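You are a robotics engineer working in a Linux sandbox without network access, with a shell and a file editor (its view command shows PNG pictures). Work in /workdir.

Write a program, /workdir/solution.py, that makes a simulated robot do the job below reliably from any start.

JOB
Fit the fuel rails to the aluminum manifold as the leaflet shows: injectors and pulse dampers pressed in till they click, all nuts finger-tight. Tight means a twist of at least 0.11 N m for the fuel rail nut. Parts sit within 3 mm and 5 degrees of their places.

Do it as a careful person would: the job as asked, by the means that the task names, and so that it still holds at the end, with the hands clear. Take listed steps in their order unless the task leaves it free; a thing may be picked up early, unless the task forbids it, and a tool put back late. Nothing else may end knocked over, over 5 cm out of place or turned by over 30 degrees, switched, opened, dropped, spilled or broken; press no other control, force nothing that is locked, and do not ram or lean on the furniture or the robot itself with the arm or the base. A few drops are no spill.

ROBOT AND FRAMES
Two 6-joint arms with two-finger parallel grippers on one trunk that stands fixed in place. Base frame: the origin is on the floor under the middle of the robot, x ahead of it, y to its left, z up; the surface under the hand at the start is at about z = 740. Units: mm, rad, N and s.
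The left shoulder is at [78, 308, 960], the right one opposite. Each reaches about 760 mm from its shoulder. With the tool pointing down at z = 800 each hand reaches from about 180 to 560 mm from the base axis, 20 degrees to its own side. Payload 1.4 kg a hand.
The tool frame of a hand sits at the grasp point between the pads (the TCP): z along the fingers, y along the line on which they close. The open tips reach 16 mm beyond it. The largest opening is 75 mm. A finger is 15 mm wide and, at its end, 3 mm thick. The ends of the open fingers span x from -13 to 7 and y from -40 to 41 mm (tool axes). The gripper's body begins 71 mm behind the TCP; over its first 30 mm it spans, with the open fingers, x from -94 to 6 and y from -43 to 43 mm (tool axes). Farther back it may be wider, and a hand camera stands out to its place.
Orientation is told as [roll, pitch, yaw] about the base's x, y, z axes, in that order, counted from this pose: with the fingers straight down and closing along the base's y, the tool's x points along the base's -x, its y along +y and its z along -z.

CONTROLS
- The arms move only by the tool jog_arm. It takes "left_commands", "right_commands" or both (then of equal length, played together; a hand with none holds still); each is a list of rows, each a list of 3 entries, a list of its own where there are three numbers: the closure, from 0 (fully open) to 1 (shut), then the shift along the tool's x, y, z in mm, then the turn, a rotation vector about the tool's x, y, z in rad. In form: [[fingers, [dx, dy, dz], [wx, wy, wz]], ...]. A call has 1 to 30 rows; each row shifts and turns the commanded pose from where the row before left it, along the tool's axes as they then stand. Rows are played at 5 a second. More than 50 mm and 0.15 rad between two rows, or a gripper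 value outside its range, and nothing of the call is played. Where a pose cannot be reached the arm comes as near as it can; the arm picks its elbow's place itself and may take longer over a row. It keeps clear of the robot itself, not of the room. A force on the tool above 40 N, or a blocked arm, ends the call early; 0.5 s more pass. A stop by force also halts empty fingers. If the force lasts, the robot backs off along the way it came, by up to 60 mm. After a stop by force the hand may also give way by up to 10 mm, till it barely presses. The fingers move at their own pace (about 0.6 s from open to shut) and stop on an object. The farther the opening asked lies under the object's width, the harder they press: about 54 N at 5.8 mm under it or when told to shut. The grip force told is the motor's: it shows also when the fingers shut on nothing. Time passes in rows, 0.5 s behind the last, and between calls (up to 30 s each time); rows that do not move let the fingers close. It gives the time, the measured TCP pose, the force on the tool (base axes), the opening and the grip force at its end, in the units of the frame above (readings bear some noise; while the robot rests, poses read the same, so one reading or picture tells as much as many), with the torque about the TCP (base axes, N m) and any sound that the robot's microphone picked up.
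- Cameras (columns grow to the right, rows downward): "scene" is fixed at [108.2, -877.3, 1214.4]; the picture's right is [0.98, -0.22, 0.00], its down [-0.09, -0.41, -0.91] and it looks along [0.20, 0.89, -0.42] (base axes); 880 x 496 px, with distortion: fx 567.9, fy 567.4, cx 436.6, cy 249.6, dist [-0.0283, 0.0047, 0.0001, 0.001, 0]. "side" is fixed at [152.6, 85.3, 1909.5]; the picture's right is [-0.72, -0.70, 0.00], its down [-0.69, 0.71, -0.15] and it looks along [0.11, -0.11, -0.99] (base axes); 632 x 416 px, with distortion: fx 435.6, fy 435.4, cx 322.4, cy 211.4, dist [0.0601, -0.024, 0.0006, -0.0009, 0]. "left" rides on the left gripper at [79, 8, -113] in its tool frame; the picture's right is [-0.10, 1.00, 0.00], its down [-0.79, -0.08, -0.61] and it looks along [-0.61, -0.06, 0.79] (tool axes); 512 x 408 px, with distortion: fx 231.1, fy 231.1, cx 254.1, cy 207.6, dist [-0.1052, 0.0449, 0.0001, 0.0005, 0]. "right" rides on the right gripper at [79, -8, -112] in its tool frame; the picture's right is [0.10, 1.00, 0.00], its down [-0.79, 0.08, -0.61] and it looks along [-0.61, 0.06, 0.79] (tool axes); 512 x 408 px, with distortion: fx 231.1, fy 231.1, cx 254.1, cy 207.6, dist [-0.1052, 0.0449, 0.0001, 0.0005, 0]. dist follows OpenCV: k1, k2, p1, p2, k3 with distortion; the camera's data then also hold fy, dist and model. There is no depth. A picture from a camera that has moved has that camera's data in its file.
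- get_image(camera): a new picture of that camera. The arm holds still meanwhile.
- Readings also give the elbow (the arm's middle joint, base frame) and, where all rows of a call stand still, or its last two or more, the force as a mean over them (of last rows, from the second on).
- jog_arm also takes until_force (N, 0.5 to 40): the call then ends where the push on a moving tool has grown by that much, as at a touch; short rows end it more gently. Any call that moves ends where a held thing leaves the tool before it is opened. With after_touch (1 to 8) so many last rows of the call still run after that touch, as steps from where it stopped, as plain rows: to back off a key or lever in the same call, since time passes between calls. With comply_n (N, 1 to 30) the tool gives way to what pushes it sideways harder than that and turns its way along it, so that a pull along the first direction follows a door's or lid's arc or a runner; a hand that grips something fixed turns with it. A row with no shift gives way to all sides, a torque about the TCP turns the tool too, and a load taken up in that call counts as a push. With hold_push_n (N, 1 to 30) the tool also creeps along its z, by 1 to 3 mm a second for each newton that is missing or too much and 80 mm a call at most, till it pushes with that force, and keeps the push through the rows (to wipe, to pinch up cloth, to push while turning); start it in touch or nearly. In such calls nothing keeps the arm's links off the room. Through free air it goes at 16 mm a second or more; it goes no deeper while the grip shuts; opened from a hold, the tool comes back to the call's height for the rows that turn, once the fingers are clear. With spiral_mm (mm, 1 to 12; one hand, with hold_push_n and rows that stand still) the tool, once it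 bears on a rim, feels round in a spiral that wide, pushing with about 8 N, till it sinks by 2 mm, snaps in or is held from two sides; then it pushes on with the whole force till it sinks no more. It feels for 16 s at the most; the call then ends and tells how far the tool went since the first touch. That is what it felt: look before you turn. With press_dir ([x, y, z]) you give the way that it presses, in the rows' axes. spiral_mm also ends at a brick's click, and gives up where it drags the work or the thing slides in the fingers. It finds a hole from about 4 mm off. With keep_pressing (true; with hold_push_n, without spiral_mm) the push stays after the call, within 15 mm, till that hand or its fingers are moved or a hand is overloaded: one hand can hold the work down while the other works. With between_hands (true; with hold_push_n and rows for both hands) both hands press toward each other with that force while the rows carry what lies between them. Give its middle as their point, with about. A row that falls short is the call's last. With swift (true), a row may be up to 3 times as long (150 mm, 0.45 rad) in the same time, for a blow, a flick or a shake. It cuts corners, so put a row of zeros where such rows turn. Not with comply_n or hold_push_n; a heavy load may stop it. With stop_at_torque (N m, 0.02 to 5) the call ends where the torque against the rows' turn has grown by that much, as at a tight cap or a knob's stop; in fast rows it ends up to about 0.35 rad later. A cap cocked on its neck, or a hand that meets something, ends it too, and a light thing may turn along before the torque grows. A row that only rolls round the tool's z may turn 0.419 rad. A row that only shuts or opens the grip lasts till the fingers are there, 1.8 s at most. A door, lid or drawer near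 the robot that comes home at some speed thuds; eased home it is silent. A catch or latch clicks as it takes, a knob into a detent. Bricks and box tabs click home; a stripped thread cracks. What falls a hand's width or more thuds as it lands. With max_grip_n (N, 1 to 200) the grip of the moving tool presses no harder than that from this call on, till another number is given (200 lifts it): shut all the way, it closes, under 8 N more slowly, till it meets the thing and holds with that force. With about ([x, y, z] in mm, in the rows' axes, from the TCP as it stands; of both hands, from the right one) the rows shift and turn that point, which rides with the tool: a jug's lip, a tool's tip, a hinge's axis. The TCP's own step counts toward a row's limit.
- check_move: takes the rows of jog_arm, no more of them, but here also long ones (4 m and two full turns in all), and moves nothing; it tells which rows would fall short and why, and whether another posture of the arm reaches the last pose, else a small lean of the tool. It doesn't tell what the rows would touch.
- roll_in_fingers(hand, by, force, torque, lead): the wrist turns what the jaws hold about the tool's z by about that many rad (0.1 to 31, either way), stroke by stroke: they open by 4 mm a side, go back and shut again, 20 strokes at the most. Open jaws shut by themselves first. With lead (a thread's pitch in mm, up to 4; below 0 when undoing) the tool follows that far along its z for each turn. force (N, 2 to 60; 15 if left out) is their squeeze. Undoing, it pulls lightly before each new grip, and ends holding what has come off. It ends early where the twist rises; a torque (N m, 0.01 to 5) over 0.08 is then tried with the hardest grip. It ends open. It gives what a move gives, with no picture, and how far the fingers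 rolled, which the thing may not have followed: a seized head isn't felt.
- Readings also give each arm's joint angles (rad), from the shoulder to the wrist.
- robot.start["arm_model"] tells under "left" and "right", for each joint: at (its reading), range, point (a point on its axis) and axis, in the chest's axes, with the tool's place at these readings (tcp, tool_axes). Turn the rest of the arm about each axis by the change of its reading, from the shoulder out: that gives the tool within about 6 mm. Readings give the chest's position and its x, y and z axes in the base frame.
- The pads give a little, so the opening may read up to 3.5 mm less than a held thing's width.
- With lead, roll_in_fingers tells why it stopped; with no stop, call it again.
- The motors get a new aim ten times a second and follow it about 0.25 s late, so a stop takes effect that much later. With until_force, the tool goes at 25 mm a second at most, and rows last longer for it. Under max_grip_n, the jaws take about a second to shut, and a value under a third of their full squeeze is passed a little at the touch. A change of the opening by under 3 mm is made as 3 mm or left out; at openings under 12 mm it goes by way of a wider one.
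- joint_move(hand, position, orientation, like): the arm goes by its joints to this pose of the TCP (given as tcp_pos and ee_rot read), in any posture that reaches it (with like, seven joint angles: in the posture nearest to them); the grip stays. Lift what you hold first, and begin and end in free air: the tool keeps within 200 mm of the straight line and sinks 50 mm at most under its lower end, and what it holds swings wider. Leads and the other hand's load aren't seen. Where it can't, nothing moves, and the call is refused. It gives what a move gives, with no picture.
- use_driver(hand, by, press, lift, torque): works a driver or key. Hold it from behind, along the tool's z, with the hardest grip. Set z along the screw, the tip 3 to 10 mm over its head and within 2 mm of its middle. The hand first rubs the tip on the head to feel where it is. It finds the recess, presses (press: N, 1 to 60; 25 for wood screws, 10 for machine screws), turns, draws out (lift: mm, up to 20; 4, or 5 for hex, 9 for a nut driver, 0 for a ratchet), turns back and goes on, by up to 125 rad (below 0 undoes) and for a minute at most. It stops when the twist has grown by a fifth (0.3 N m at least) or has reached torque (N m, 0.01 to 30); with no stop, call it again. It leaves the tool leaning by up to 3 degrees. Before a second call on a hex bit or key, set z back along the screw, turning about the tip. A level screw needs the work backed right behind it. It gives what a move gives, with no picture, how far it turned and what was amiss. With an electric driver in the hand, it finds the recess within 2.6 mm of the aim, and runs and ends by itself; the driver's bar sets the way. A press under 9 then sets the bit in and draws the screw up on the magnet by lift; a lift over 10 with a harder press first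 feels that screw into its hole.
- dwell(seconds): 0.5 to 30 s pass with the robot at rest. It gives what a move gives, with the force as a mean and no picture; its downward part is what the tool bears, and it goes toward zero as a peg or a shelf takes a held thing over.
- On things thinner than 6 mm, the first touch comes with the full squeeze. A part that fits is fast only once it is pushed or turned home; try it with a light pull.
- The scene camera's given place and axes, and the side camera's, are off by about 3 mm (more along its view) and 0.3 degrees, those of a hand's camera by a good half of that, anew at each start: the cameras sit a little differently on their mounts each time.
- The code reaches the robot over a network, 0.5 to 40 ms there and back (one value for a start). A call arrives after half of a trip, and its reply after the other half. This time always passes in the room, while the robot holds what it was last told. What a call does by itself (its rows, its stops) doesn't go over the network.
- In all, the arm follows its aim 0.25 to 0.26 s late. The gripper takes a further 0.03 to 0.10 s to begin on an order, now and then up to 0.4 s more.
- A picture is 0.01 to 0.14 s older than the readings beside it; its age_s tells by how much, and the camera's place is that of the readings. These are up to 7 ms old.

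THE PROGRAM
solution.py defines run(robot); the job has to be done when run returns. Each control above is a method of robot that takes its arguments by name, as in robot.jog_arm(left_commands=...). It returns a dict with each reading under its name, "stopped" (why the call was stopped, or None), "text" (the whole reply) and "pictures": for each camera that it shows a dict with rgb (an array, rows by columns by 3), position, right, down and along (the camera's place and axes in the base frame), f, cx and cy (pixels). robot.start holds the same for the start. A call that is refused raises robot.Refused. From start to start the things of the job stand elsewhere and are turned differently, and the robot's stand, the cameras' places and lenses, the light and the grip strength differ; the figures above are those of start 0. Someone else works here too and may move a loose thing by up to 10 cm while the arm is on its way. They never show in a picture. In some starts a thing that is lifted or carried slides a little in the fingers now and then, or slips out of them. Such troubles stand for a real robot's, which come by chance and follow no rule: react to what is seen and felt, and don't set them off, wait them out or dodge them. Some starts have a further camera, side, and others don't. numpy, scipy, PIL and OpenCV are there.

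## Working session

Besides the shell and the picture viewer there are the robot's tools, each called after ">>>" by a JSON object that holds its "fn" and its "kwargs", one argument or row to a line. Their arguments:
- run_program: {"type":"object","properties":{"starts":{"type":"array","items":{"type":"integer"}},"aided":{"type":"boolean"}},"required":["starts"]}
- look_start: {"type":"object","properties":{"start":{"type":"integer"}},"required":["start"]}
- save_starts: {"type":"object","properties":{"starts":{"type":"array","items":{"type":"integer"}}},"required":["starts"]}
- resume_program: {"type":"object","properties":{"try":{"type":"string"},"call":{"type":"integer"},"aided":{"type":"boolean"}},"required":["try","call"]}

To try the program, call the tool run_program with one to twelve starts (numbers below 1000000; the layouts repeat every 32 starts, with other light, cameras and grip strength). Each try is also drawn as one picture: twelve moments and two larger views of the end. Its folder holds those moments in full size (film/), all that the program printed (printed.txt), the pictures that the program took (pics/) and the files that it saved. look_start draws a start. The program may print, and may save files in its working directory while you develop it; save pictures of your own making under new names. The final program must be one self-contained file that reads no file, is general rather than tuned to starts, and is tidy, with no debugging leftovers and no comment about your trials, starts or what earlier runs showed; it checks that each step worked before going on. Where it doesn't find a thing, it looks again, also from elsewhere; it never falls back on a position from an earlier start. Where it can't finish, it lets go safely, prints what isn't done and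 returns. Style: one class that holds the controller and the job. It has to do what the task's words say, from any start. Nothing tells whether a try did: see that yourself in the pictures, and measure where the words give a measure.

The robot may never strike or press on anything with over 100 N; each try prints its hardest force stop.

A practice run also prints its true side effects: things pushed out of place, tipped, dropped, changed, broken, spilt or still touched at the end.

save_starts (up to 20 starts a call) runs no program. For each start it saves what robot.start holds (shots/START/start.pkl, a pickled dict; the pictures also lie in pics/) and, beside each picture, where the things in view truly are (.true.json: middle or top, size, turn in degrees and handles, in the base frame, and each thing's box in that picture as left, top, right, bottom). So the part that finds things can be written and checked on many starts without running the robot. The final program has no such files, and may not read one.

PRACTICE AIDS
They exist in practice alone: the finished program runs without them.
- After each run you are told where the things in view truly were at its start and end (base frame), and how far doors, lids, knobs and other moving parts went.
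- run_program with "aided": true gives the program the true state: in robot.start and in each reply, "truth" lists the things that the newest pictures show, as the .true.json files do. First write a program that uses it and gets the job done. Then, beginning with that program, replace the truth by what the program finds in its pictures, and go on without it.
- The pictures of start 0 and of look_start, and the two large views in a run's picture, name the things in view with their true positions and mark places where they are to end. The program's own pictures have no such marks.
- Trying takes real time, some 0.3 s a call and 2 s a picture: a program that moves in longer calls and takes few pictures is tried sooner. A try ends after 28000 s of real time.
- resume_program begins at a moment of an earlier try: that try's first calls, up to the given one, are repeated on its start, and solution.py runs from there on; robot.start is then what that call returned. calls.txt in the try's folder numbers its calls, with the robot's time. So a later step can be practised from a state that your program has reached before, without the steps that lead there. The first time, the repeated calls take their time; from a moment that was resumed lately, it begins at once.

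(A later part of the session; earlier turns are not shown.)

```bash
cd /workdir && cat src/c_vision.py src/d_parts.py
```

```text
# ---------------------------------------------------------------------------
# Seeing: bodies are fitted to pictures by their painted outlines
# ---------------------------------------------------------------------------

TINTS = np.log(np.array(list(PAINTS.values())) + 10.0)
GREY = np.full((3, 3), 1 / 3)
TINT_METRIC = GREY / 0.55 ** 2 + (np.eye(3) - GREY) / 0.13 ** 2


def view_of(picture):
    """A picture with its camera; the pose's axes are right, down and along."""
    u, _, v = np.linalg.svd(np.array([picture["right"], picture["down"], picture["along"]], float).T)
    return Record(image=cv2.GaussianBlur(picture["rgb"].astype(np.float32), (0, 0), 0.6),
                  pose=pose(u @ v, picture["position"]), dist=np.array(picture.get("dist", np.zeros(5)), float),
                  focal=np.array([picture["f"], picture.get("fy", picture["f"])]),
                  centre=np.array([picture["cx"], picture["cy"]]), size=np.array(picture["rgb"].shape[1::-1]),
                  own=[], likeness={}, wood=TINTS[PAINT["wood"]])


def project(view, points):
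    """Pixels of points; those behind or far beside the camera land far outside the picture."""
    local = apply(inverse(view.pose), points)
    x, y = np.moveaxis(local[..., :2] / np.maximum(local[..., 2:], 1e-3), -1, 0)
    r = np.minimum(x * x + y * y, 3.0)
    k1, k2, p1, p2, k3 = view.dist
    gain = 1 + r * (k1 + r * (k2 + r * k3))
    xy = np.where(r < 3.0, x * y, 0)
    warped = np.stack([x * gain + 2 * p1 * xy + p2 * (r + 2 * np.minimum(x * x, 3)),
                       y * gain + 2 * p2 * xy + p1 * (r + 2 * np.minimum(y * y, 3))], -1)
    return np.clip(warped * view.focal + view.centre, -2e4, 2e4)


def rays_of(view, pixels):
    K = np.array([[view.focal[0], 0, view.centre[0]], [0, view.focal[1], view.centre[1]], [0, 0, 1]])
    flat = cv2.undistortPointsIter(np.asarray(pixels, float).reshape(-1, 1, 2), K, view.dist, None, None,
                                   (cv2.TERM_CRITERIA_COUNT, 12, 0)).reshape(-1, 2)
    return unit(np.c_[flat, np.ones(len(flat))] @ view.pose[:3, :3].T)


def on_level(view, pixels, height):
    """Where the pixels' rays cross a level plane."""
    rays = rays_of(view, pixels)
    return view.pose[:3, 3] + rays * (height - view.pose[2, 3]) / np.minimum(rays[:, 2:], -1e-3)


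def inside(view, pixels, border=2.0):
    return ((pixels > border) & (pixels < view.size - 1 - border)).all(-1)


def sample(image, pixels):
    pixels = pixels.astype(np.float32)
    return cv2.remap(image, pixels[..., 0], pixels[..., 1], cv2.INTER_LINEAR, borderMode=cv2.BORDER_REPLICATE)


def in_sight(view):
    """What rides with the camera, as part of a scene."""
    return [(shape, view.pose @ T) for shape, T in view.own]


def outline(view, shape, T, scene=(), most=700):
    """The visible points of a body where its paint meets another, with the colour step expected there."""
    eye = view.pose[:3, 3]
    facing = np.einsum("nkj,nj->nk", shape.normals, apply(inverse(T), eye) - shape.points) > 0
    rows = np.flatnonzero(facing[:, 0] != facing[:, 1])
    rows = rows[inside(view, project(view, apply(T, shape.points[rows])))]
    rows = rows[np.linspace(0, len(rows) - 1, min(len(rows), 3 * most)).astype(int)]
    points = apply(T, shape.points[rows])
    distance = np.linalg.norm(points - eye, axis=1)
    across = np.cross(shape.tangents[rows] @ T[:3, :3].T, unit(points - eye))
    front = distance - 6 / np.maximum(np.linalg.norm(across, axis=1), 0.3)
    outward = unit(across)
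    outward *= np.sign((outward * (shape.normals[rows].sum(1) @ T[:3, :3].T)).sum(1))[:, None]
    step = outward * (0.9 * distance / view.focal[0])[:, None]
    depth, paint, owner = cast(eye, unit(np.vstack([points - step, points + step]) - eye),
                               [(shape, T), *scene, *in_sight(view)])
    n = len(rows)
    pixels = project(view, points)
    span = np.linalg.norm(project(view, points + 0.1 * shape.tangents[rows] @ T[:3, :3].T) - pixels, axis=1) * 10
    keep = ((owner[:n] == 0) & (paint[:n] == shape.paints[rows]) & (depth[:n] > front)
            & (depth[n:] > front) & (np.abs(TINTS[paint[n:]] - TINTS[paint[:n]]).max(1) > 0.25))
    keep = np.flatnonzero(keep)
    keep = keep[np.linspace(0, len(keep) - 1, min(len(keep), most)).astype(int)]
    expected = TINTS[paint[n:][keep]] - TINTS[paint[:n][keep]]
    filters = expected @ TINT_METRIC
    filters /= (filters * expected).sum(1, keepdims=True)
    return Record(rows=rows[keep], points=shape.points[rows[keep]], outward=outward[keep] @ T[:3, :3],
                  filters=filters, weights=np.minimum(shape.lengths[rows] * span / 2.5, 1.0)[keep])


def find_edges(view, edge, T, reach):
    """For each outline point the nearest strong colour step across it: its offset in pixels and its strength."""
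    points = apply(T, edge.points)
    pixels = project(view, points)
    normal = unit(project(view, points + 0.1 * edge.outward @ T[:3, :3].T) - pixels)
    pitch = 0.5 if reach <= 6 else 1.0
    along = np.arange(-reach - 1.5, reach + 1.51, pitch)
    profile = sample(view.image, pixels[:, None] + normal[:, None] * along[:, None]) + 10
    level = (profile / profile.mean(1, keepdims=True) * edge.filters[:, None]).sum(2)
    width = int(2 / pitch)
    rise = level[:, width:] - level[:, :-width]
    offsets = (along[width:] + along[:-width]) / 2
    left, mid, right = rise[:, :-2], rise[:, 1:-1], rise[:, 2:]
    merit = np.where((mid >= left) & (mid > right), np.minimum(mid, 0.7), 0)
    merit = merit * np.exp(-0.5 * (offsets[1:-1] / (0.75 * reach)) ** 2)
    rows, best = np.arange(len(merit)), merit.argmax(1)
    a, b, c = left[rows, best], mid[rows, best], right[rows, best]
    offset = offsets[1:-1][best] + pitch * np.clip((c - a) / np.maximum(2 * (2 * b - a - c), 1e-6), -0.5, 0.5)
    strength = np.clip((b - 0.1) / 0.25, 0, 1) * (merit[rows, best] > 0)
    return Record(normal=normal, target=pixels + normal * offset[:, None], offset=offset, strength=strength)


def slopes(view, points, normal, centre):
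    """How far the points move along their normals, in pixels, as the body is nudged about centre."""
    pixels = project(view, points)
    by_shift = np.stack([((project(view, points + 0.05 * e) - pixels) * normal).sum(1) for e in (X, Y, Z)], 1) * 20
    return np.c_[by_shift, np.cross(points - centre, by_shift)]


def stiffness(sigma_shift, sigma_turn, axes=np.eye(3)):
    """The information matrix of a pose known to these spreads along and about the given axes."""
    A = np.kron(np.eye(2), axes)
    return A @ np.diag(1 / np.r_[np.ones(3) * sigma_shift, np.ones(3) * sigma_turn] ** 2) @ A.T


def fit(views, shape, T, prior, scene=(), reaches=(8, 5, 3, 2), mean=None, most=500):
    """Moves a body from T till its outline lies on the pictures' edges; prior ties it to mean.

    The score is the share of the visible outline that is found within about a pixel.
    """
    mean = T if mean is None else mean
    seen = np.zeros((6, 6))
    for reach in reaches:
        edges = [(view, outline(view, shape, T, scene, most)) for view in views]
        edges = [(view, edge, find_edges(view, edge, T, reach)) for view, edge in edges if len(edge.points) > 3]
        if not edges:
            return Record(pose=T, score=0.0, count=0.0, seen=seen, scores=[])
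        for scale in (reach / 2, reach / 3, reach / 4):
            seen, pull, shares = np.zeros((6, 6)), np.zeros(6), []
            for view, edge, found in edges:
                points = apply(T, edge.points)
                miss = ((found.target - project(view, points)) * found.normal).sum(1)
                J = slopes(view, points, found.normal, T[:3, 3])
                weight = edge.weights * found.strength / (1 + (miss / scale) ** 2) ** 2 / (2 * scale) ** 2
                seen += J.T @ (J * weight[:, None])
                pull += J.T @ (weight * miss)
                shares.append((edge.weights @ (found.strength * np.exp(-0.5 * (miss / 0.9) ** 2)), edge.weights.sum()))
            T = nudged(T, np.linalg.solve(seen + prior, pull - prior @ difference(T, mean)))
    matched, count = np.sum(shares, axis=0)
    return Record(pose=T, score=matched / count, count=count, seen=seen, scores=[m / c for m, c in shares])



# ---------------------------------------------------------------------------
# The things of the job, each with its z axis up as it is fitted and its origin at its foot
# ---------------------------------------------------------------------------

PLATE_TOP, BOSS_TOP, PORT_TOP, POST_TOP, STUD_TOP = 8.0, 29.6, 53.9, 60.2, 109.1
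BORES = [(x, y) for x in (66, -66) for y in (-90, 0, 90)]
STUDS = [(x, y) for x in (90, -90) for y in (-45, 45)]
ALONG_X = turn(Y * np.pi / 2)


def mark(radius, height, x=0.0, y=0.0):
    """The dark mouth of a round hole."""
    return rod("hole", radius, height - 0.1, height + 0.05, shift(x, y, 0))


def manifold_shape():
    solids = [slab("alloy", 84, 146, 0, PLATE_TOP, 14), slab("alloy", 42, 128, PORT_TOP - 7, PORT_TOP, 14)]
    for x, y in BORES:
        port = shift(20 * np.sign(x), y, 0)
        solids += [slab("alloy", 18.5, 32, PLATE_TOP, PORT_TOP - 7, 10, port),
                   slab("hole", 14.7, 27.8, PORT_TOP - 0.1, PORT_TOP + 0.05, 9.6, port),
                   rod("alloy", 12.8, PLATE_TOP, BOSS_TOP, shift(x, y, 0)), mark(7.3, BOSS_TOP, x, y)]
    for x, y in STUDS:
        at = shift(x, y, 0)
        solids += [rod("alloy", 15, 0, PLATE_TOP, at), lathe("alloy", [(PLATE_TOP, 12), (20, 8.9)], at),
                   rod("alloy", 8.9, PLATE_TOP, POST_TOP, at), rod("black", 3.4, POST_TOP, STUD_TOP - 13.7, at),
                   lathe("black", [(STUD_TOP - 13.7, 3.72), (STUD_TOP - 1.5, 3.72), (STUD_TOP, 2.2)], at),
                   mark(4.13, PLATE_TOP, 66 * np.sign(x), 132 * np.sign(y))]
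    return body(solids, 3)


MANIFOLD = manifold_shape()
LEAFLET_LEAN = 0.53
LEAFLET = body([slab("paper", 0.5, 210, 0, 297, place=shift(0, 0, 9) @ turn(LEAFLET_LEAN * Y))], 6)


def wedge(half_width):
    """The room that the leaflet and its stand take, from the foot of its face back."""
    return body([solid("paper", [(x, y, z) for y in (-half_width, half_width)
                                 for x, z in ((-6, 0), (148, 268), (170, 268), (170, 0))])], 999)


def injector_shape():
    plug = [(x, y, z) for x in (6, 20.7) for y in (-6.1, 6.1) for z in (37, 48.6)]
    return body([lathe("black", [(0, 3.7), (3.2, 5.8), (14.4, 5.8)]),
                 lathe("seal", [(6.4, 5.8), (7.2, 6.9), (9.1, 6.9), (9.9, 5.8)]),
                 rod("steel", 9.3, 14.4, 17.2), rod("steel", 8.2, 17.2, 25.4),
                 lathe("teal", [(25.4, 8.2), (48.5, 8.2), (49.5, 7.2)]), rod("teal", 5.2, 49.5, 56),
                 lathe("black", [(55.9, 6.0), (56.8, 6.9), (58.8, 6.9), (59.7, 6.0)]),
                 lathe("teal", [(59.7, 6.4), (62, 6.4), (64, 4.5)]), solid("teal", plug)], 1.5)


def spacer_shape():
    return body([lathe("black", [(0, 7.1), (0.6, 7.6), (36.4, 7.6), (37, 7.1)]),
                 mark(4.2, 37), rod("hole", 4.2, -0.05, 0.1)], 1.5)


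def rail_shape():
    axis = shift(0, 0, 22.7) @ ALONG_X
    solids = [rod("red", 8.25, -107.7, 132.2, axis), rod("red", 8.6, 28, 41.8, shift(118, 0, 0)),
              rod("steel", 3.0, -128.5, -107.7, axis, 12)]
    solids += [lathe("red", [(0, 9.2), (1.2, 10.1), (14, 10.1), (17, 7)], shift(x, 0, 0)) for x in (-90, 0, 90)]
    for x in (-45, 45):
        eye, root = rod("red", 10.8, 28.3, 30.9, shift(x, -24, 0)), slab("red", 10.8, 1, 28.3, 30.9, 0, shift(x, -2, 0))
        solids += [solid("red", np.vstack([eye.corners, root.corners])), mark(4.4, 30.9, x, -24)]
    return body(solids, 2.5)


def nut_shape(sides=6, radius=7.55):
    return body([lathe("brass", [(0, 8.1), (1.3, 8.1), (3.2, 6.5)]),
                 lathe("brass", [(1, radius), (10, radius), (10.8, radius - 0.8)], sides=sides),
                 mark(3.3, 10.8), rod("hole", 3.3, -0.05, 0.1)], 1.0)


def damper_shape():
    return body([lathe("brass", [(0, 3), (1.3, 4.1), (9.9, 4.1)]),
                 lathe("brass", [(9.9, 12.7), (11.2, 15), (17.5, 15.2), (23.9, 14.8), (27, 12.2)])], 1.5)


def inside_pad(points):
    """How far inside the outline of a finger's face these points lie, in the tool's axes."""
    x, z = points[..., 0], points[..., 2]
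    return np.minimum.reduce([FINGER[0, 0] - z, FINGER[0, 1] - x, z + 60,
                              0.8 * (x - np.interp(-z, -FINGER[:, 0], FINGER[:, 2]))])


def grasps_of(shape, lines, leans, give=0.45):
    """Tool poses in a part's axes that pinch it well, with their widths and demerits.

    Each line is a frame whose y is a way to close through its origin; the tool leans about that y.
    """
    found = []
    for line, lean, bite in itertools.product(lines, np.radians(leans), ((-2, 0, 2), (0, 0, 7), (1, 0, 11))):
        T = line @ spin(1, lean) @ FINGERS_DOWN @ shift(np.negative(bite))
        points = apply(inverse(T), shape.points[shape.paints != PAINT["hole"]])
        depth = inside_pad(points)
        if depth.max() < 3 or points[np.abs(points[:, 1]) < 45, 2].min() < -55:
            continue
        faces, contacts = [], []
        for way in (-1, 1):
            out = way * points[:, 1]
            faces.append(out[depth > -1.2].max())
            contacts.append(np.flatnonzero((depth > 0) & (out > faces[-1] - give)))
        if min(map(len, contacts)) < 1:
            continue
        spots = [points[rows][:, ::2] for rows in contacts]
        lengths = [np.hypot(*np.ptp(s, axis=0)) for s in spots]
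        hold = min(depth[rows].max() for rows in contacts)
        askew = np.maximum(spots[0].min(0), spots[1].min(0)) - np.minimum(spots[0].max(0), spots[1].max(0))
        if hold > 2.4 and askew.max() < 0.3 and sum(faces) < 45:
            found.append((T @ shift(0, (faces[1] - faces[0]) / 2, 0), sum(faces),
                          2 / hold + 4 / (min(lengths) + 2) + 0.002 * np.hypot(*spots[0].mean(0) - [0, 6]) ** 2))
    return [np.array(column) for column in zip(*found)]


def kind_of(name, count, shape, paint, rests, area, grasps, balls, twins=(np.eye(4),)):
    """A kind of part. Rests are the ways in its own axes that may point up as it lies; twins leave it alike."""
    painted = body([s for s in shape.solids if s.paint == PAINT[paint]], 99)
    points = np.random.default_rng(0).uniform(painted.corners.min(0), painted.corners.max(0), (6000, 3))
    depth = clearance(points, [(painted, np.eye(4))])
    return Record(name=name, count=count, shape=shape, paint=paint, rests=unit(rests), area=area, round=len(twins) > 1,
                  spots=points[(depth < -0.5) & (depth > -2)][:90], grasps=grasps[0], widths=grasps[1],
                  demerits=grasps[2], balls=np.array(balls, float), twins=np.array(twins))


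SPINS = spin(2, np.radians(np.arange(0, 360, 15)))
LEANS = sorted({way * lean for lean in (0, 12, 24, 33, 40, 45, 50, 57, 66, 78, 90) for way in (-1, 1)})
ALL_ROUND = sorted({half + lean for lean in LEANS for half in (0, 180)} - {270})


def part_kinds():
    injector, spacer, rail, nut, damper = injector_shape(), spacer_shape(), rail_shape(), nut_shape(), damper_shape()
    tube = [shift(x, 0, 22.7) @ spin(0, np.radians(tilt)) @ half for x in (-68, -20, 0, 20, 68)
            for tilt in range(-48, 49, 8) for half in SPINS[::12]]
    return {kind.name: kind for kind in [
        kind_of("injector", 6, injector, "teal", [(-0.16, 1, -0.02), (-0.16, -1, -0.02)], 550,
                grasps_of(injector, [shift(0, 0, z) @ T for z in (30, 42.8) for T in SPINS], LEANS),
                [(0, 0, z, 8) for z in range(8, 60, 8)] + [(14, 0, 43, 8)]),
        kind_of("spacer", 4, spacer, "black", [Z, X], 300,
                grasps_of(spacer, [shift(0, 0, z) for z in (18.5, 28)], LEANS),
                [(0, 0, z, 7.6) for z in (7.6, 15, 22, 29.4)], [*SPINS, *(turn(np.pi * X, 18.5 * Z) @ SPINS)]),
        kind_of("rail", 2, rail, "red", [Z], 3000, grasps_of(rail, tube, (-40, -28, -14, 0, 14, 28, 40)),
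                [(x, 0, 22.7, 9) for x in range(-122, 130, 13)] + [(x, 0, 10, 10) for x in (-90, 0, 90)]
                + [(x, -26, 29.6, 9) for x in (-45, 45)] + [(118, 0, 34, 9)]),
        kind_of("nut", 4, nut, "brass", [Z, -Z, (1, 0, 0.14)], 150,
                grasps_of(nut_shape(24, 7.1), [shift(0, 0, z) for z in (3.5, 7.3, 9.5)], ALL_ROUND, 1.1),
                [(0, 0, 5.4, 8)], SPINS),
        kind_of("damper", 2, damper, "brass", [Z, -Z, X], 600, grasps_of(damper, [shift(0, 0, 17.5)], ALL_ROUND),
                [(0, 0, 17, 15), (0, 0, 4, 4)], SPINS)]}


def board(half_x, half_y, height, usual, holes):
    """A wooden tray with its holes (x, y, radius), and its usual place beside the manifold."""
    shape = body([slab("wood", half_x, half_y, 0, height, 4), *[mark(r, height, x, y) for x, y, r in holes]], 3)
    return Record(shape=shape, half=np.array([half_x, half_y]), height=height, usual=usual, holes=np.array(holes))


RACK = board(89, 70, 22.4, (-15, 286.5), [(x, y, 7.6) for x in (-58, 0, 58) for y in (-31, 31)])
TRAY = board(95, 97.5, 16, (-15, -299.5), [(x, y, 8.7) for x in (62, 7.5) for y in (60.5, 8)]
             + [(x, -54, 5.5) for x in (65.5, 1.5)])
COLLAR = 14.4
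RAIL_FOOT = POST_TOP + 37 - 28.3


def seats():
    """Where each part belongs, in the manifold's axes, and how far it has to be lowered into its place."""
    rails = [shift(66, 0, RAIL_FOOT) @ spin(2, np.pi / 2), shift(-66, 0, RAIL_FOOT) @ spin(2, -np.pi / 2)]
    places = {"injector": ([shift(x, y, BOSS_TOP - COLLAR) @ spin(2, -np.pi / 2) for x, y in BORES], COLLAR),
              "spacer": ([shift(x, y, POST_TOP) for x, y in STUDS], STUD_TOP - POST_TOP),
              "rail": (rails, 12.0),
              "nut": ([shift(x, y, STUD_TOP - 2) for x, y in STUDS], 2.0),
              "damper": ([T @ shift(118, 0, 41.8 - 9.9) for T in rails], 9.9)}
    return {name: [Record(place=T, depth=depth, part=None) for T in poses] for name, (poses, depth) in places.items()}
```

```bash
cd /workdir && cat src/e_finder.py src/f_plan.py
```

```text
# ---------------------------------------------------------------------------
# Finding: patches of a part's colour give guesses, which the outline then tests
# ---------------------------------------------------------------------------

def wood_tint(view):
    """The log colour of the bench, the measure for all other colours of that camera."""
    tint = np.log(view.image[::3, ::3] + 10)
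    red, yellow = tint[..., 0] - tint[..., 1], tint[..., 1] - tint[..., 2]
    wooden = (red > 0.05) & (red < 0.5) & (yellow > 0.2) & (yellow < 0.7) & (tint[..., 0] > 4.4)
    return np.median(tint[wooden], axis=0) if wooden.sum() > 50 else TINTS[PAINT["wood"]]


def likeness(view, paint):
    """For each pixel, from 0 to 1, how well it matches a paint."""
    if paint not in view.likeness:
        tint = np.log(view.image + 10) - view.wood.astype(np.float32)
        red, yellow, light = tint[..., 0] - tint[..., 1], tint[..., 1] - tint[..., 2], tint.mean(2)
        if paint == "black":
            around = cv2.morphologyEx(light, cv2.MORPH_CLOSE, np.ones((41, 41), np.uint8))
            margin = np.minimum.reduce([(-0.55 - light) / 0.3, (around - light - 0.3) / 0.2,
                                        (-0.04 - red - yellow) / 0.1, (red + 0.45) / 0.1, (0.2 - red) / 0.1])
        else:
            margin = {"teal": (-0.45 - red) / 0.3, "red": (red - 0.42) / 0.25,
                      "brass": np.minimum((yellow - 0.24 + 0.1 * np.minimum(light + 0.5, 0)) / 0.2, (0.45 - red) / 0.1),
                      "paper": np.minimum((-0.25 - red - yellow) / 0.15, (light + 0.05) / 0.2)}[paint]
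        view.likeness[paint] = np.clip(0.5 + margin, 0, 1).astype(np.float32)
    return view.likeness[paint]


def patches(view, kind):
    """The pixels in the middle of the patches that have a kind's colour and could be of its size."""
    count, labels, stats, middles = cv2.connectedComponentsWithStats((likeness(view, kind.paint) > 0.5).astype(np.uint8))
    if count < 2:
        return []
    spots = on_level(view, middles[1:], BENCH + 12)
    areas = stats[1:, cv2.CC_STAT_AREA] * ((spots - view.pose[:3, 3]) ** 2).sum(1) / view.focal[0] ** 2
    free = cast(view.pose[:3, 3], unit(spots - view.pose[:3, 3]), in_sight(view))[2] < 0
    fits = (areas > 0.2 * kind.area) & (areas < 9 * kind.area) & (stats[1:, cv2.CC_STAT_AREA] > 12)
    return list(middles[1:][fits & free & on_bench(spots)])


def on_bench(points):
    return (points[..., 0] > 110) & (points[..., 0] < 900) & (np.abs(points[..., 1]) < 720)


def resting(kind, rest, level):
    """The pose of a part that rests at the origin, its coloured middle straight above it."""
    T = swing(rest, Z)
    middle = apply(T, kind.spots.mean(0))
    return shift(-middle[0], -middle[1], level - apply(T, kind.shape.corners)[:, 2].min()) @ T


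def cover(view, kind, T, steps):
    """How well the part's colour is covered, for T turned about z by steps[:, 2] and shifted by steps[:, :2]."""
    spots = apply(T, kind.spots)
    c, s = np.cos(steps[:, 2:]), np.sin(steps[:, 2:])
    points = np.stack([c * spots[:, 0] - s * spots[:, 1] + steps[:, :1],
                       s * spots[:, 0] + c * spots[:, 1] + steps[:, 1:2], spots[:, 2] + 0 * c], -1)
    pixels = project(view, points)
    return np.where(inside(view, pixels), sample(likeness(view, kind.paint), pixels), 0.3).mean(1)


def guesses(view, kind, pixel, levels, most=3):
    """The resting poses that best cover the patch at a pixel."""
    found, random = [], np.random.default_rng(0)
    for rest, level in itertools.product(kind.rests, levels):
        T = resting(kind, rest, level)
        spots = apply(T, kind.spots)
        middle = on_level(view, [pixel], spots[:, 2].mean())[0]
        spread = np.r_[0.5 * np.sqrt(spots[:, :2].var(0).sum()) * np.ones(2), 0.9]
        for yaw in (0, np.pi) if abs(rest[2]) < 0.9 or not kind.round else (0,):
            best = np.array([[middle[0], middle[1], yaw]])
            for scale in (1, 0.5, 0.25, 0.1):
                steps = np.vstack([best, best[random.integers(len(best), size=150)]
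                                   + scale * spread * random.normal(size=(150, 3))])
                marks = cover(view, kind, T, steps)
                best = steps[np.argsort(-marks)[:6]]
            x, y, yaw = best[0]
            found.append((marks.max(), shift(x, y, 0) @ turn(yaw * Z) @ T))
    found.sort(key=lambda item: -item[0])
    return [T for mark, T in found[:most] if mark > max(0.5, found[0][0] - 0.15)]


def spot_manifold(view):
    """A rough pose of the manifold: where the picture, seen from above, shows a grey top with six dark ports."""
    xs, ys = np.arange(200, 800, 4.0), np.arange(-400, 400, 4.0)
    grid = np.stack([*np.meshgrid(xs, ys, indexing="ij"), np.full((len(xs), len(ys)), BENCH + PORT_TOP)], -1)
    tint = np.log(sample(view.image, project(view, grid)) + 10)
    light, warmth = tint.mean(2), np.clip(tint[..., 0] - tint[..., 2], 0, 0.4)
    patch, found = np.stack(np.meshgrid(*[np.arange(-34, 35) * 4.0] * 2, indexing="ij"), -1), []
    for yaw in np.radians(np.arange(-48, 49, 6)):
        x, y = np.moveaxis(np.abs(patch @ turn(yaw * Z)[:2, :2]), -1, 0)
        top = (x < 41) & (y < 128)
        ports = (np.abs(x - 20) < 14) & ((y < 27) | (np.abs(y - 90) < 27))

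        def mean(image, mask):
            return cv2.filter2D(image, -1, (mask / mask.sum()).astype(np.float32))

        spread = np.sqrt(np.maximum(mean(light ** 2, top) - mean(light, top) ** 2, 0) + 0.01)
        marks = (mean(light, top & ~ports) - mean(light, ports)) / (2 * spread) - 1.5 * mean(warmth, top)
        i, j = np.unravel_index(marks.argmax(), marks.shape)
        found.append((marks[i, j], shift(xs[i], ys[j], BENCH) @ turn(yaw * Z)))
    return max(found, key=lambda item: item[0])[1]


def resting_prior(T, kind, across=6.0):
    """What is known of a part that rests: its height and tilt well, its place and heading roughly."""
    return stiffness([across, across, 1.2], [0.025, 0.025, 0.3])


def laid(kind, T):
    """The exact resting pose that is nearest to T, with the same middle."""
    up = T[2, :3]
    if kind.round:
        T = T @ spin(2, heading(up) if abs(up[2]) < 0.9 else 0.0)
    rest = kind.rests[np.argmax(kind.rests @ T[2, :3])]
    return swing(T[:3, :3] @ rest, Z, apply(T, kind.shape.middle)) @ T


def levelled(T, height=BENCH):
    return shift(T[0, 3], T[1, 3], height) @ turn(heading(T[:3, 0]) * Z)


def refine_arm(arm, manifold, free=(3.0, 3.0, 0.01)):
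    """Estimates an arm's errors from its sightings of the manifold; gives each sighting's miss in mm.

    The manifold's x, y and yaw are estimated along, within the spreads that free gives.
    """
    angles, pulls, seen, roots = (np.array([getattr(s, name) for s in arm.sightings])
                                  for name in ("angles", "pull", "seen", "root"))

    def misses(x):
        cameras = true_frames(arm, angles, pulls, x[:-3])[:, 6] @ true_mount(arm, x[:-3])
        here = cameras @ seen
        there = nudged(manifold, np.r_[x[-3:-1], 0, 0, 0, x[-1]])
        turns = Rotation.from_matrix(here[:, :3, :3] @ there[:3, :3].T).as_rotvec()
        return np.c_[here[:, :3, 3] - there[:3, 3], turns]

    spread, mean = np.r_[ARM_SPREAD, free], np.r_[arm.expected, 0, 0, 0]
    spread[24:30] = arm.mount_spread
    x = np.r_[arm.errors, 0, 0, 0]
    for tolerance in (100, 10, 4, 4):
        miss = np.einsum("nij,nj->ni", roots, misses(x))
        weight = 1 / np.sqrt(1 + (miss ** 2).sum(1, keepdims=True) / tolerance ** 2)
        J = np.array([((np.einsum("nij,nj->ni", roots, misses(x + 1e-3 * step)) - miss) * weight).ravel() * 1e3
                      for step in np.diag(spread)]).T
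        x -= spread * np.linalg.solve(J.T @ J + np.eye(len(x)), J.T @ (miss * weight).ravel() + (x - mean) / spread)
    arm.errors = x[:-3]
    return np.linalg.norm(misses(x) * [1, 1, 1, 150, 150, 150], axis=1)


# ---------------------------------------------------------------------------
# Planning: the cheapest chain of grasps and set-downs that takes a part to its seat
# ---------------------------------------------------------------------------

PLAY = 9.0       # how much wider than the part the fingers stand as they come and go
STAND_OFF = 30.0  # how far back along the fingers they come from
HOVER = 12.0     # how high a part hangs over the mouth of its place


def site(T, depth=0.0, toll=0.0, seat=None):
    """A pose in which a part can be taken or left."""
    return Record(pose=T, depth=depth, toll=toll, seat=seat)


def strain(angles):
    """The demerit of postures near a joint's limit or with the elbow nearly straight."""
    return 1.5 * np.exp(-np.maximum(slack(angles), 0) / 0.06) + 2 * np.maximum(-0.6 - angles[..., 2], 0)


def approach_poses(tools, depth):
    """For each grasping tool pose: itself, the stand-off behind it, and two on its way up."""
    rises = np.zeros((2, len(tools), 4, 4))
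    rises[..., 2, 3] = np.multiply.outer([0.5, 1.0], depth + HOVER + 4)
    return np.stack([tools, tools @ shift(0, 0, -STAND_OFF), *(tools + rises)])


def possible_holds(arms, kind, sites, grasps):
    """All ways of holding the part at each site that an arm can reach with the hand above the bench."""
    poses = (np.array([s.pose for s in sites])[:, None] @ kind.twins).reshape(-1, 4, 4)
    ups = poses[:, 2, :3]
    slope = 0.78 if kind.name == "rail" else 0.02 if kind.round else 0.3
    slope = np.where(np.isin(np.arange(len(poses)) // len(kind.twins), (0, 1)), max(slope, 0.14), slope)
    rows, grasp = np.nonzero((ups @ grasps[:, :3, 2].T < -0.38) & (np.abs(ups @ grasps[:, :3, 1].T) < slope[:, None]))
    tools = poses[rows] @ grasps[grasp]
    edge = HAND_BALLS[np.abs(HAND_BALLS[:, 0] + 20) > 10]
    above = (tools[:, 2, ::2] @ edge[:, :3:2].T - edge[:, 3]).min(1) + tools[:, 2, 3] > BENCH + 0.5
    rows, grasp, tools = rows[above], grasp[above], tools[above]
    found = []
    for index, arm in enumerate(arms):
        angles = readings_for(arm, tools, sag=False)
        able = slack(angles) > 0
        found.append((rows[able], grasp[able], np.full(able.sum(), index), strain(angles[able])))
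    rows, grasp, arm, cost = map(np.concatenate, zip(*found))
    return Record(poses=poses, rows=rows, site=rows // len(kind.twins), grasp=grasp, arm=arm, cost=cost)


def plan_moves(arms, kind, sites, scene, held=None):
    """The cheapest way from sites[0] to sites[1], as a cost and a list of holds that take and leave in turn.

    With held, an arm's index and its present grasp, the way begins in that hand instead.
    """
    grasps, widths, demerits = kind.grasps, kind.widths, kind.demerits
    if held:
        grasps, widths, demerits = np.r_[grasps, [held[1]]], np.r_[widths, held[2]], np.r_[demerits, 0]
    h = possible_holds(arms, kind, sites, grasps)
    hold, depth = h.grasp * len(arms) + h.arm, np.array([s.depth for s in sites])[h.site]
    cost = h.cost + 1.5 + demerits[h.grasp] + np.array([s.toll for s in sites])[h.site] / 2
    present = (len(grasps) - 1) * len(arms) + held[0] if held else None
    if held:
        cost[(h.site == 0) | ((h.grasp == len(grasps) - 1) & (hold != present))] = np.inf
    checked = np.isinf(cost)

    def distances(source, allowed, first_hold=None):
        to_site, to_hold = np.full(len(sites), np.inf), np.full(len(grasps) * len(arms), np.inf)
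        if first_hold is None:
            to_site[source] = 0
        else:
            to_hold[first_hold] = 0
        for _ in range(5):
            np.minimum.at(to_hold, hold, np.where(allowed, to_site[h.site] + cost, np.inf))
            np.minimum.at(to_site, h.site, to_hold[hold] + cost)
        return to_site, to_hold

    while True:
        (out_site, out_hold), (back_site, back_hold) = distances(0, h.site != 1, present), distances(1, h.site != 0)
        if np.isinf(out_site[1]):
            return np.inf, []
        taking, leaving = cost + back_hold[hold], cost + back_site[h.site]
        chain = [] if held else [np.argmin(np.where(h.site == 0, taking, np.inf))]
        while len(chain) < 1 or len(chain) % 2 != bool(held) or h.site[chain[-1]] != 1:
            if len(chain) % 2 != bool(held):
                chain.append(np.argmin(np.where(hold == (hold[chain[-1]] if chain else present), leaving, np.inf)))
            else:
                chain.append(np.argmin(np.where(h.site == h.site[chain[-1]], taking, np.inf)))
        if checked[chain].all():
            return out_site[1], [Record(arm=arms[h.arm[k]], site=sites[h.site[k]], pose=h.poses[h.rows[k]],
                                        grasp=grasps[h.grasp[k]], width=widths[h.grasp[k]]) for k in chain]
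        through = np.where(checked, np.inf, np.minimum(out_site[h.site] + taking, out_hold[hold] + leaving))
        batch = np.union1d(np.argsort(through)[:120], chain)
        batch = batch[~checked[batch]]
        checked[batch] = True
        for index, arm in enumerate(arms):
            rows = batch[h.arm[batch] == index]
            angles = readings_for(arm, approach_poses(h.poses[h.rows[rows]] @ grasps[h.grasp[rows]], depth[rows]))
            able = (slack(angles) > 0).all(0)
            cost[rows[~able]] = np.inf
            rows, angles = rows[able], angles[:, able]
            if len(rows):
                gap = room_for(arm, angles, scene, widths[h.grasp[rows]] + PLAY, horizon=8).min(0)
                least = np.where(hold[rows] == present, -1.5, 0.3)
                cost[rows] += np.where(gap > least, 1.5 * np.exp(-gap / 2), np.inf) + 0.3 * strain(angles[1:]).max(0)
```

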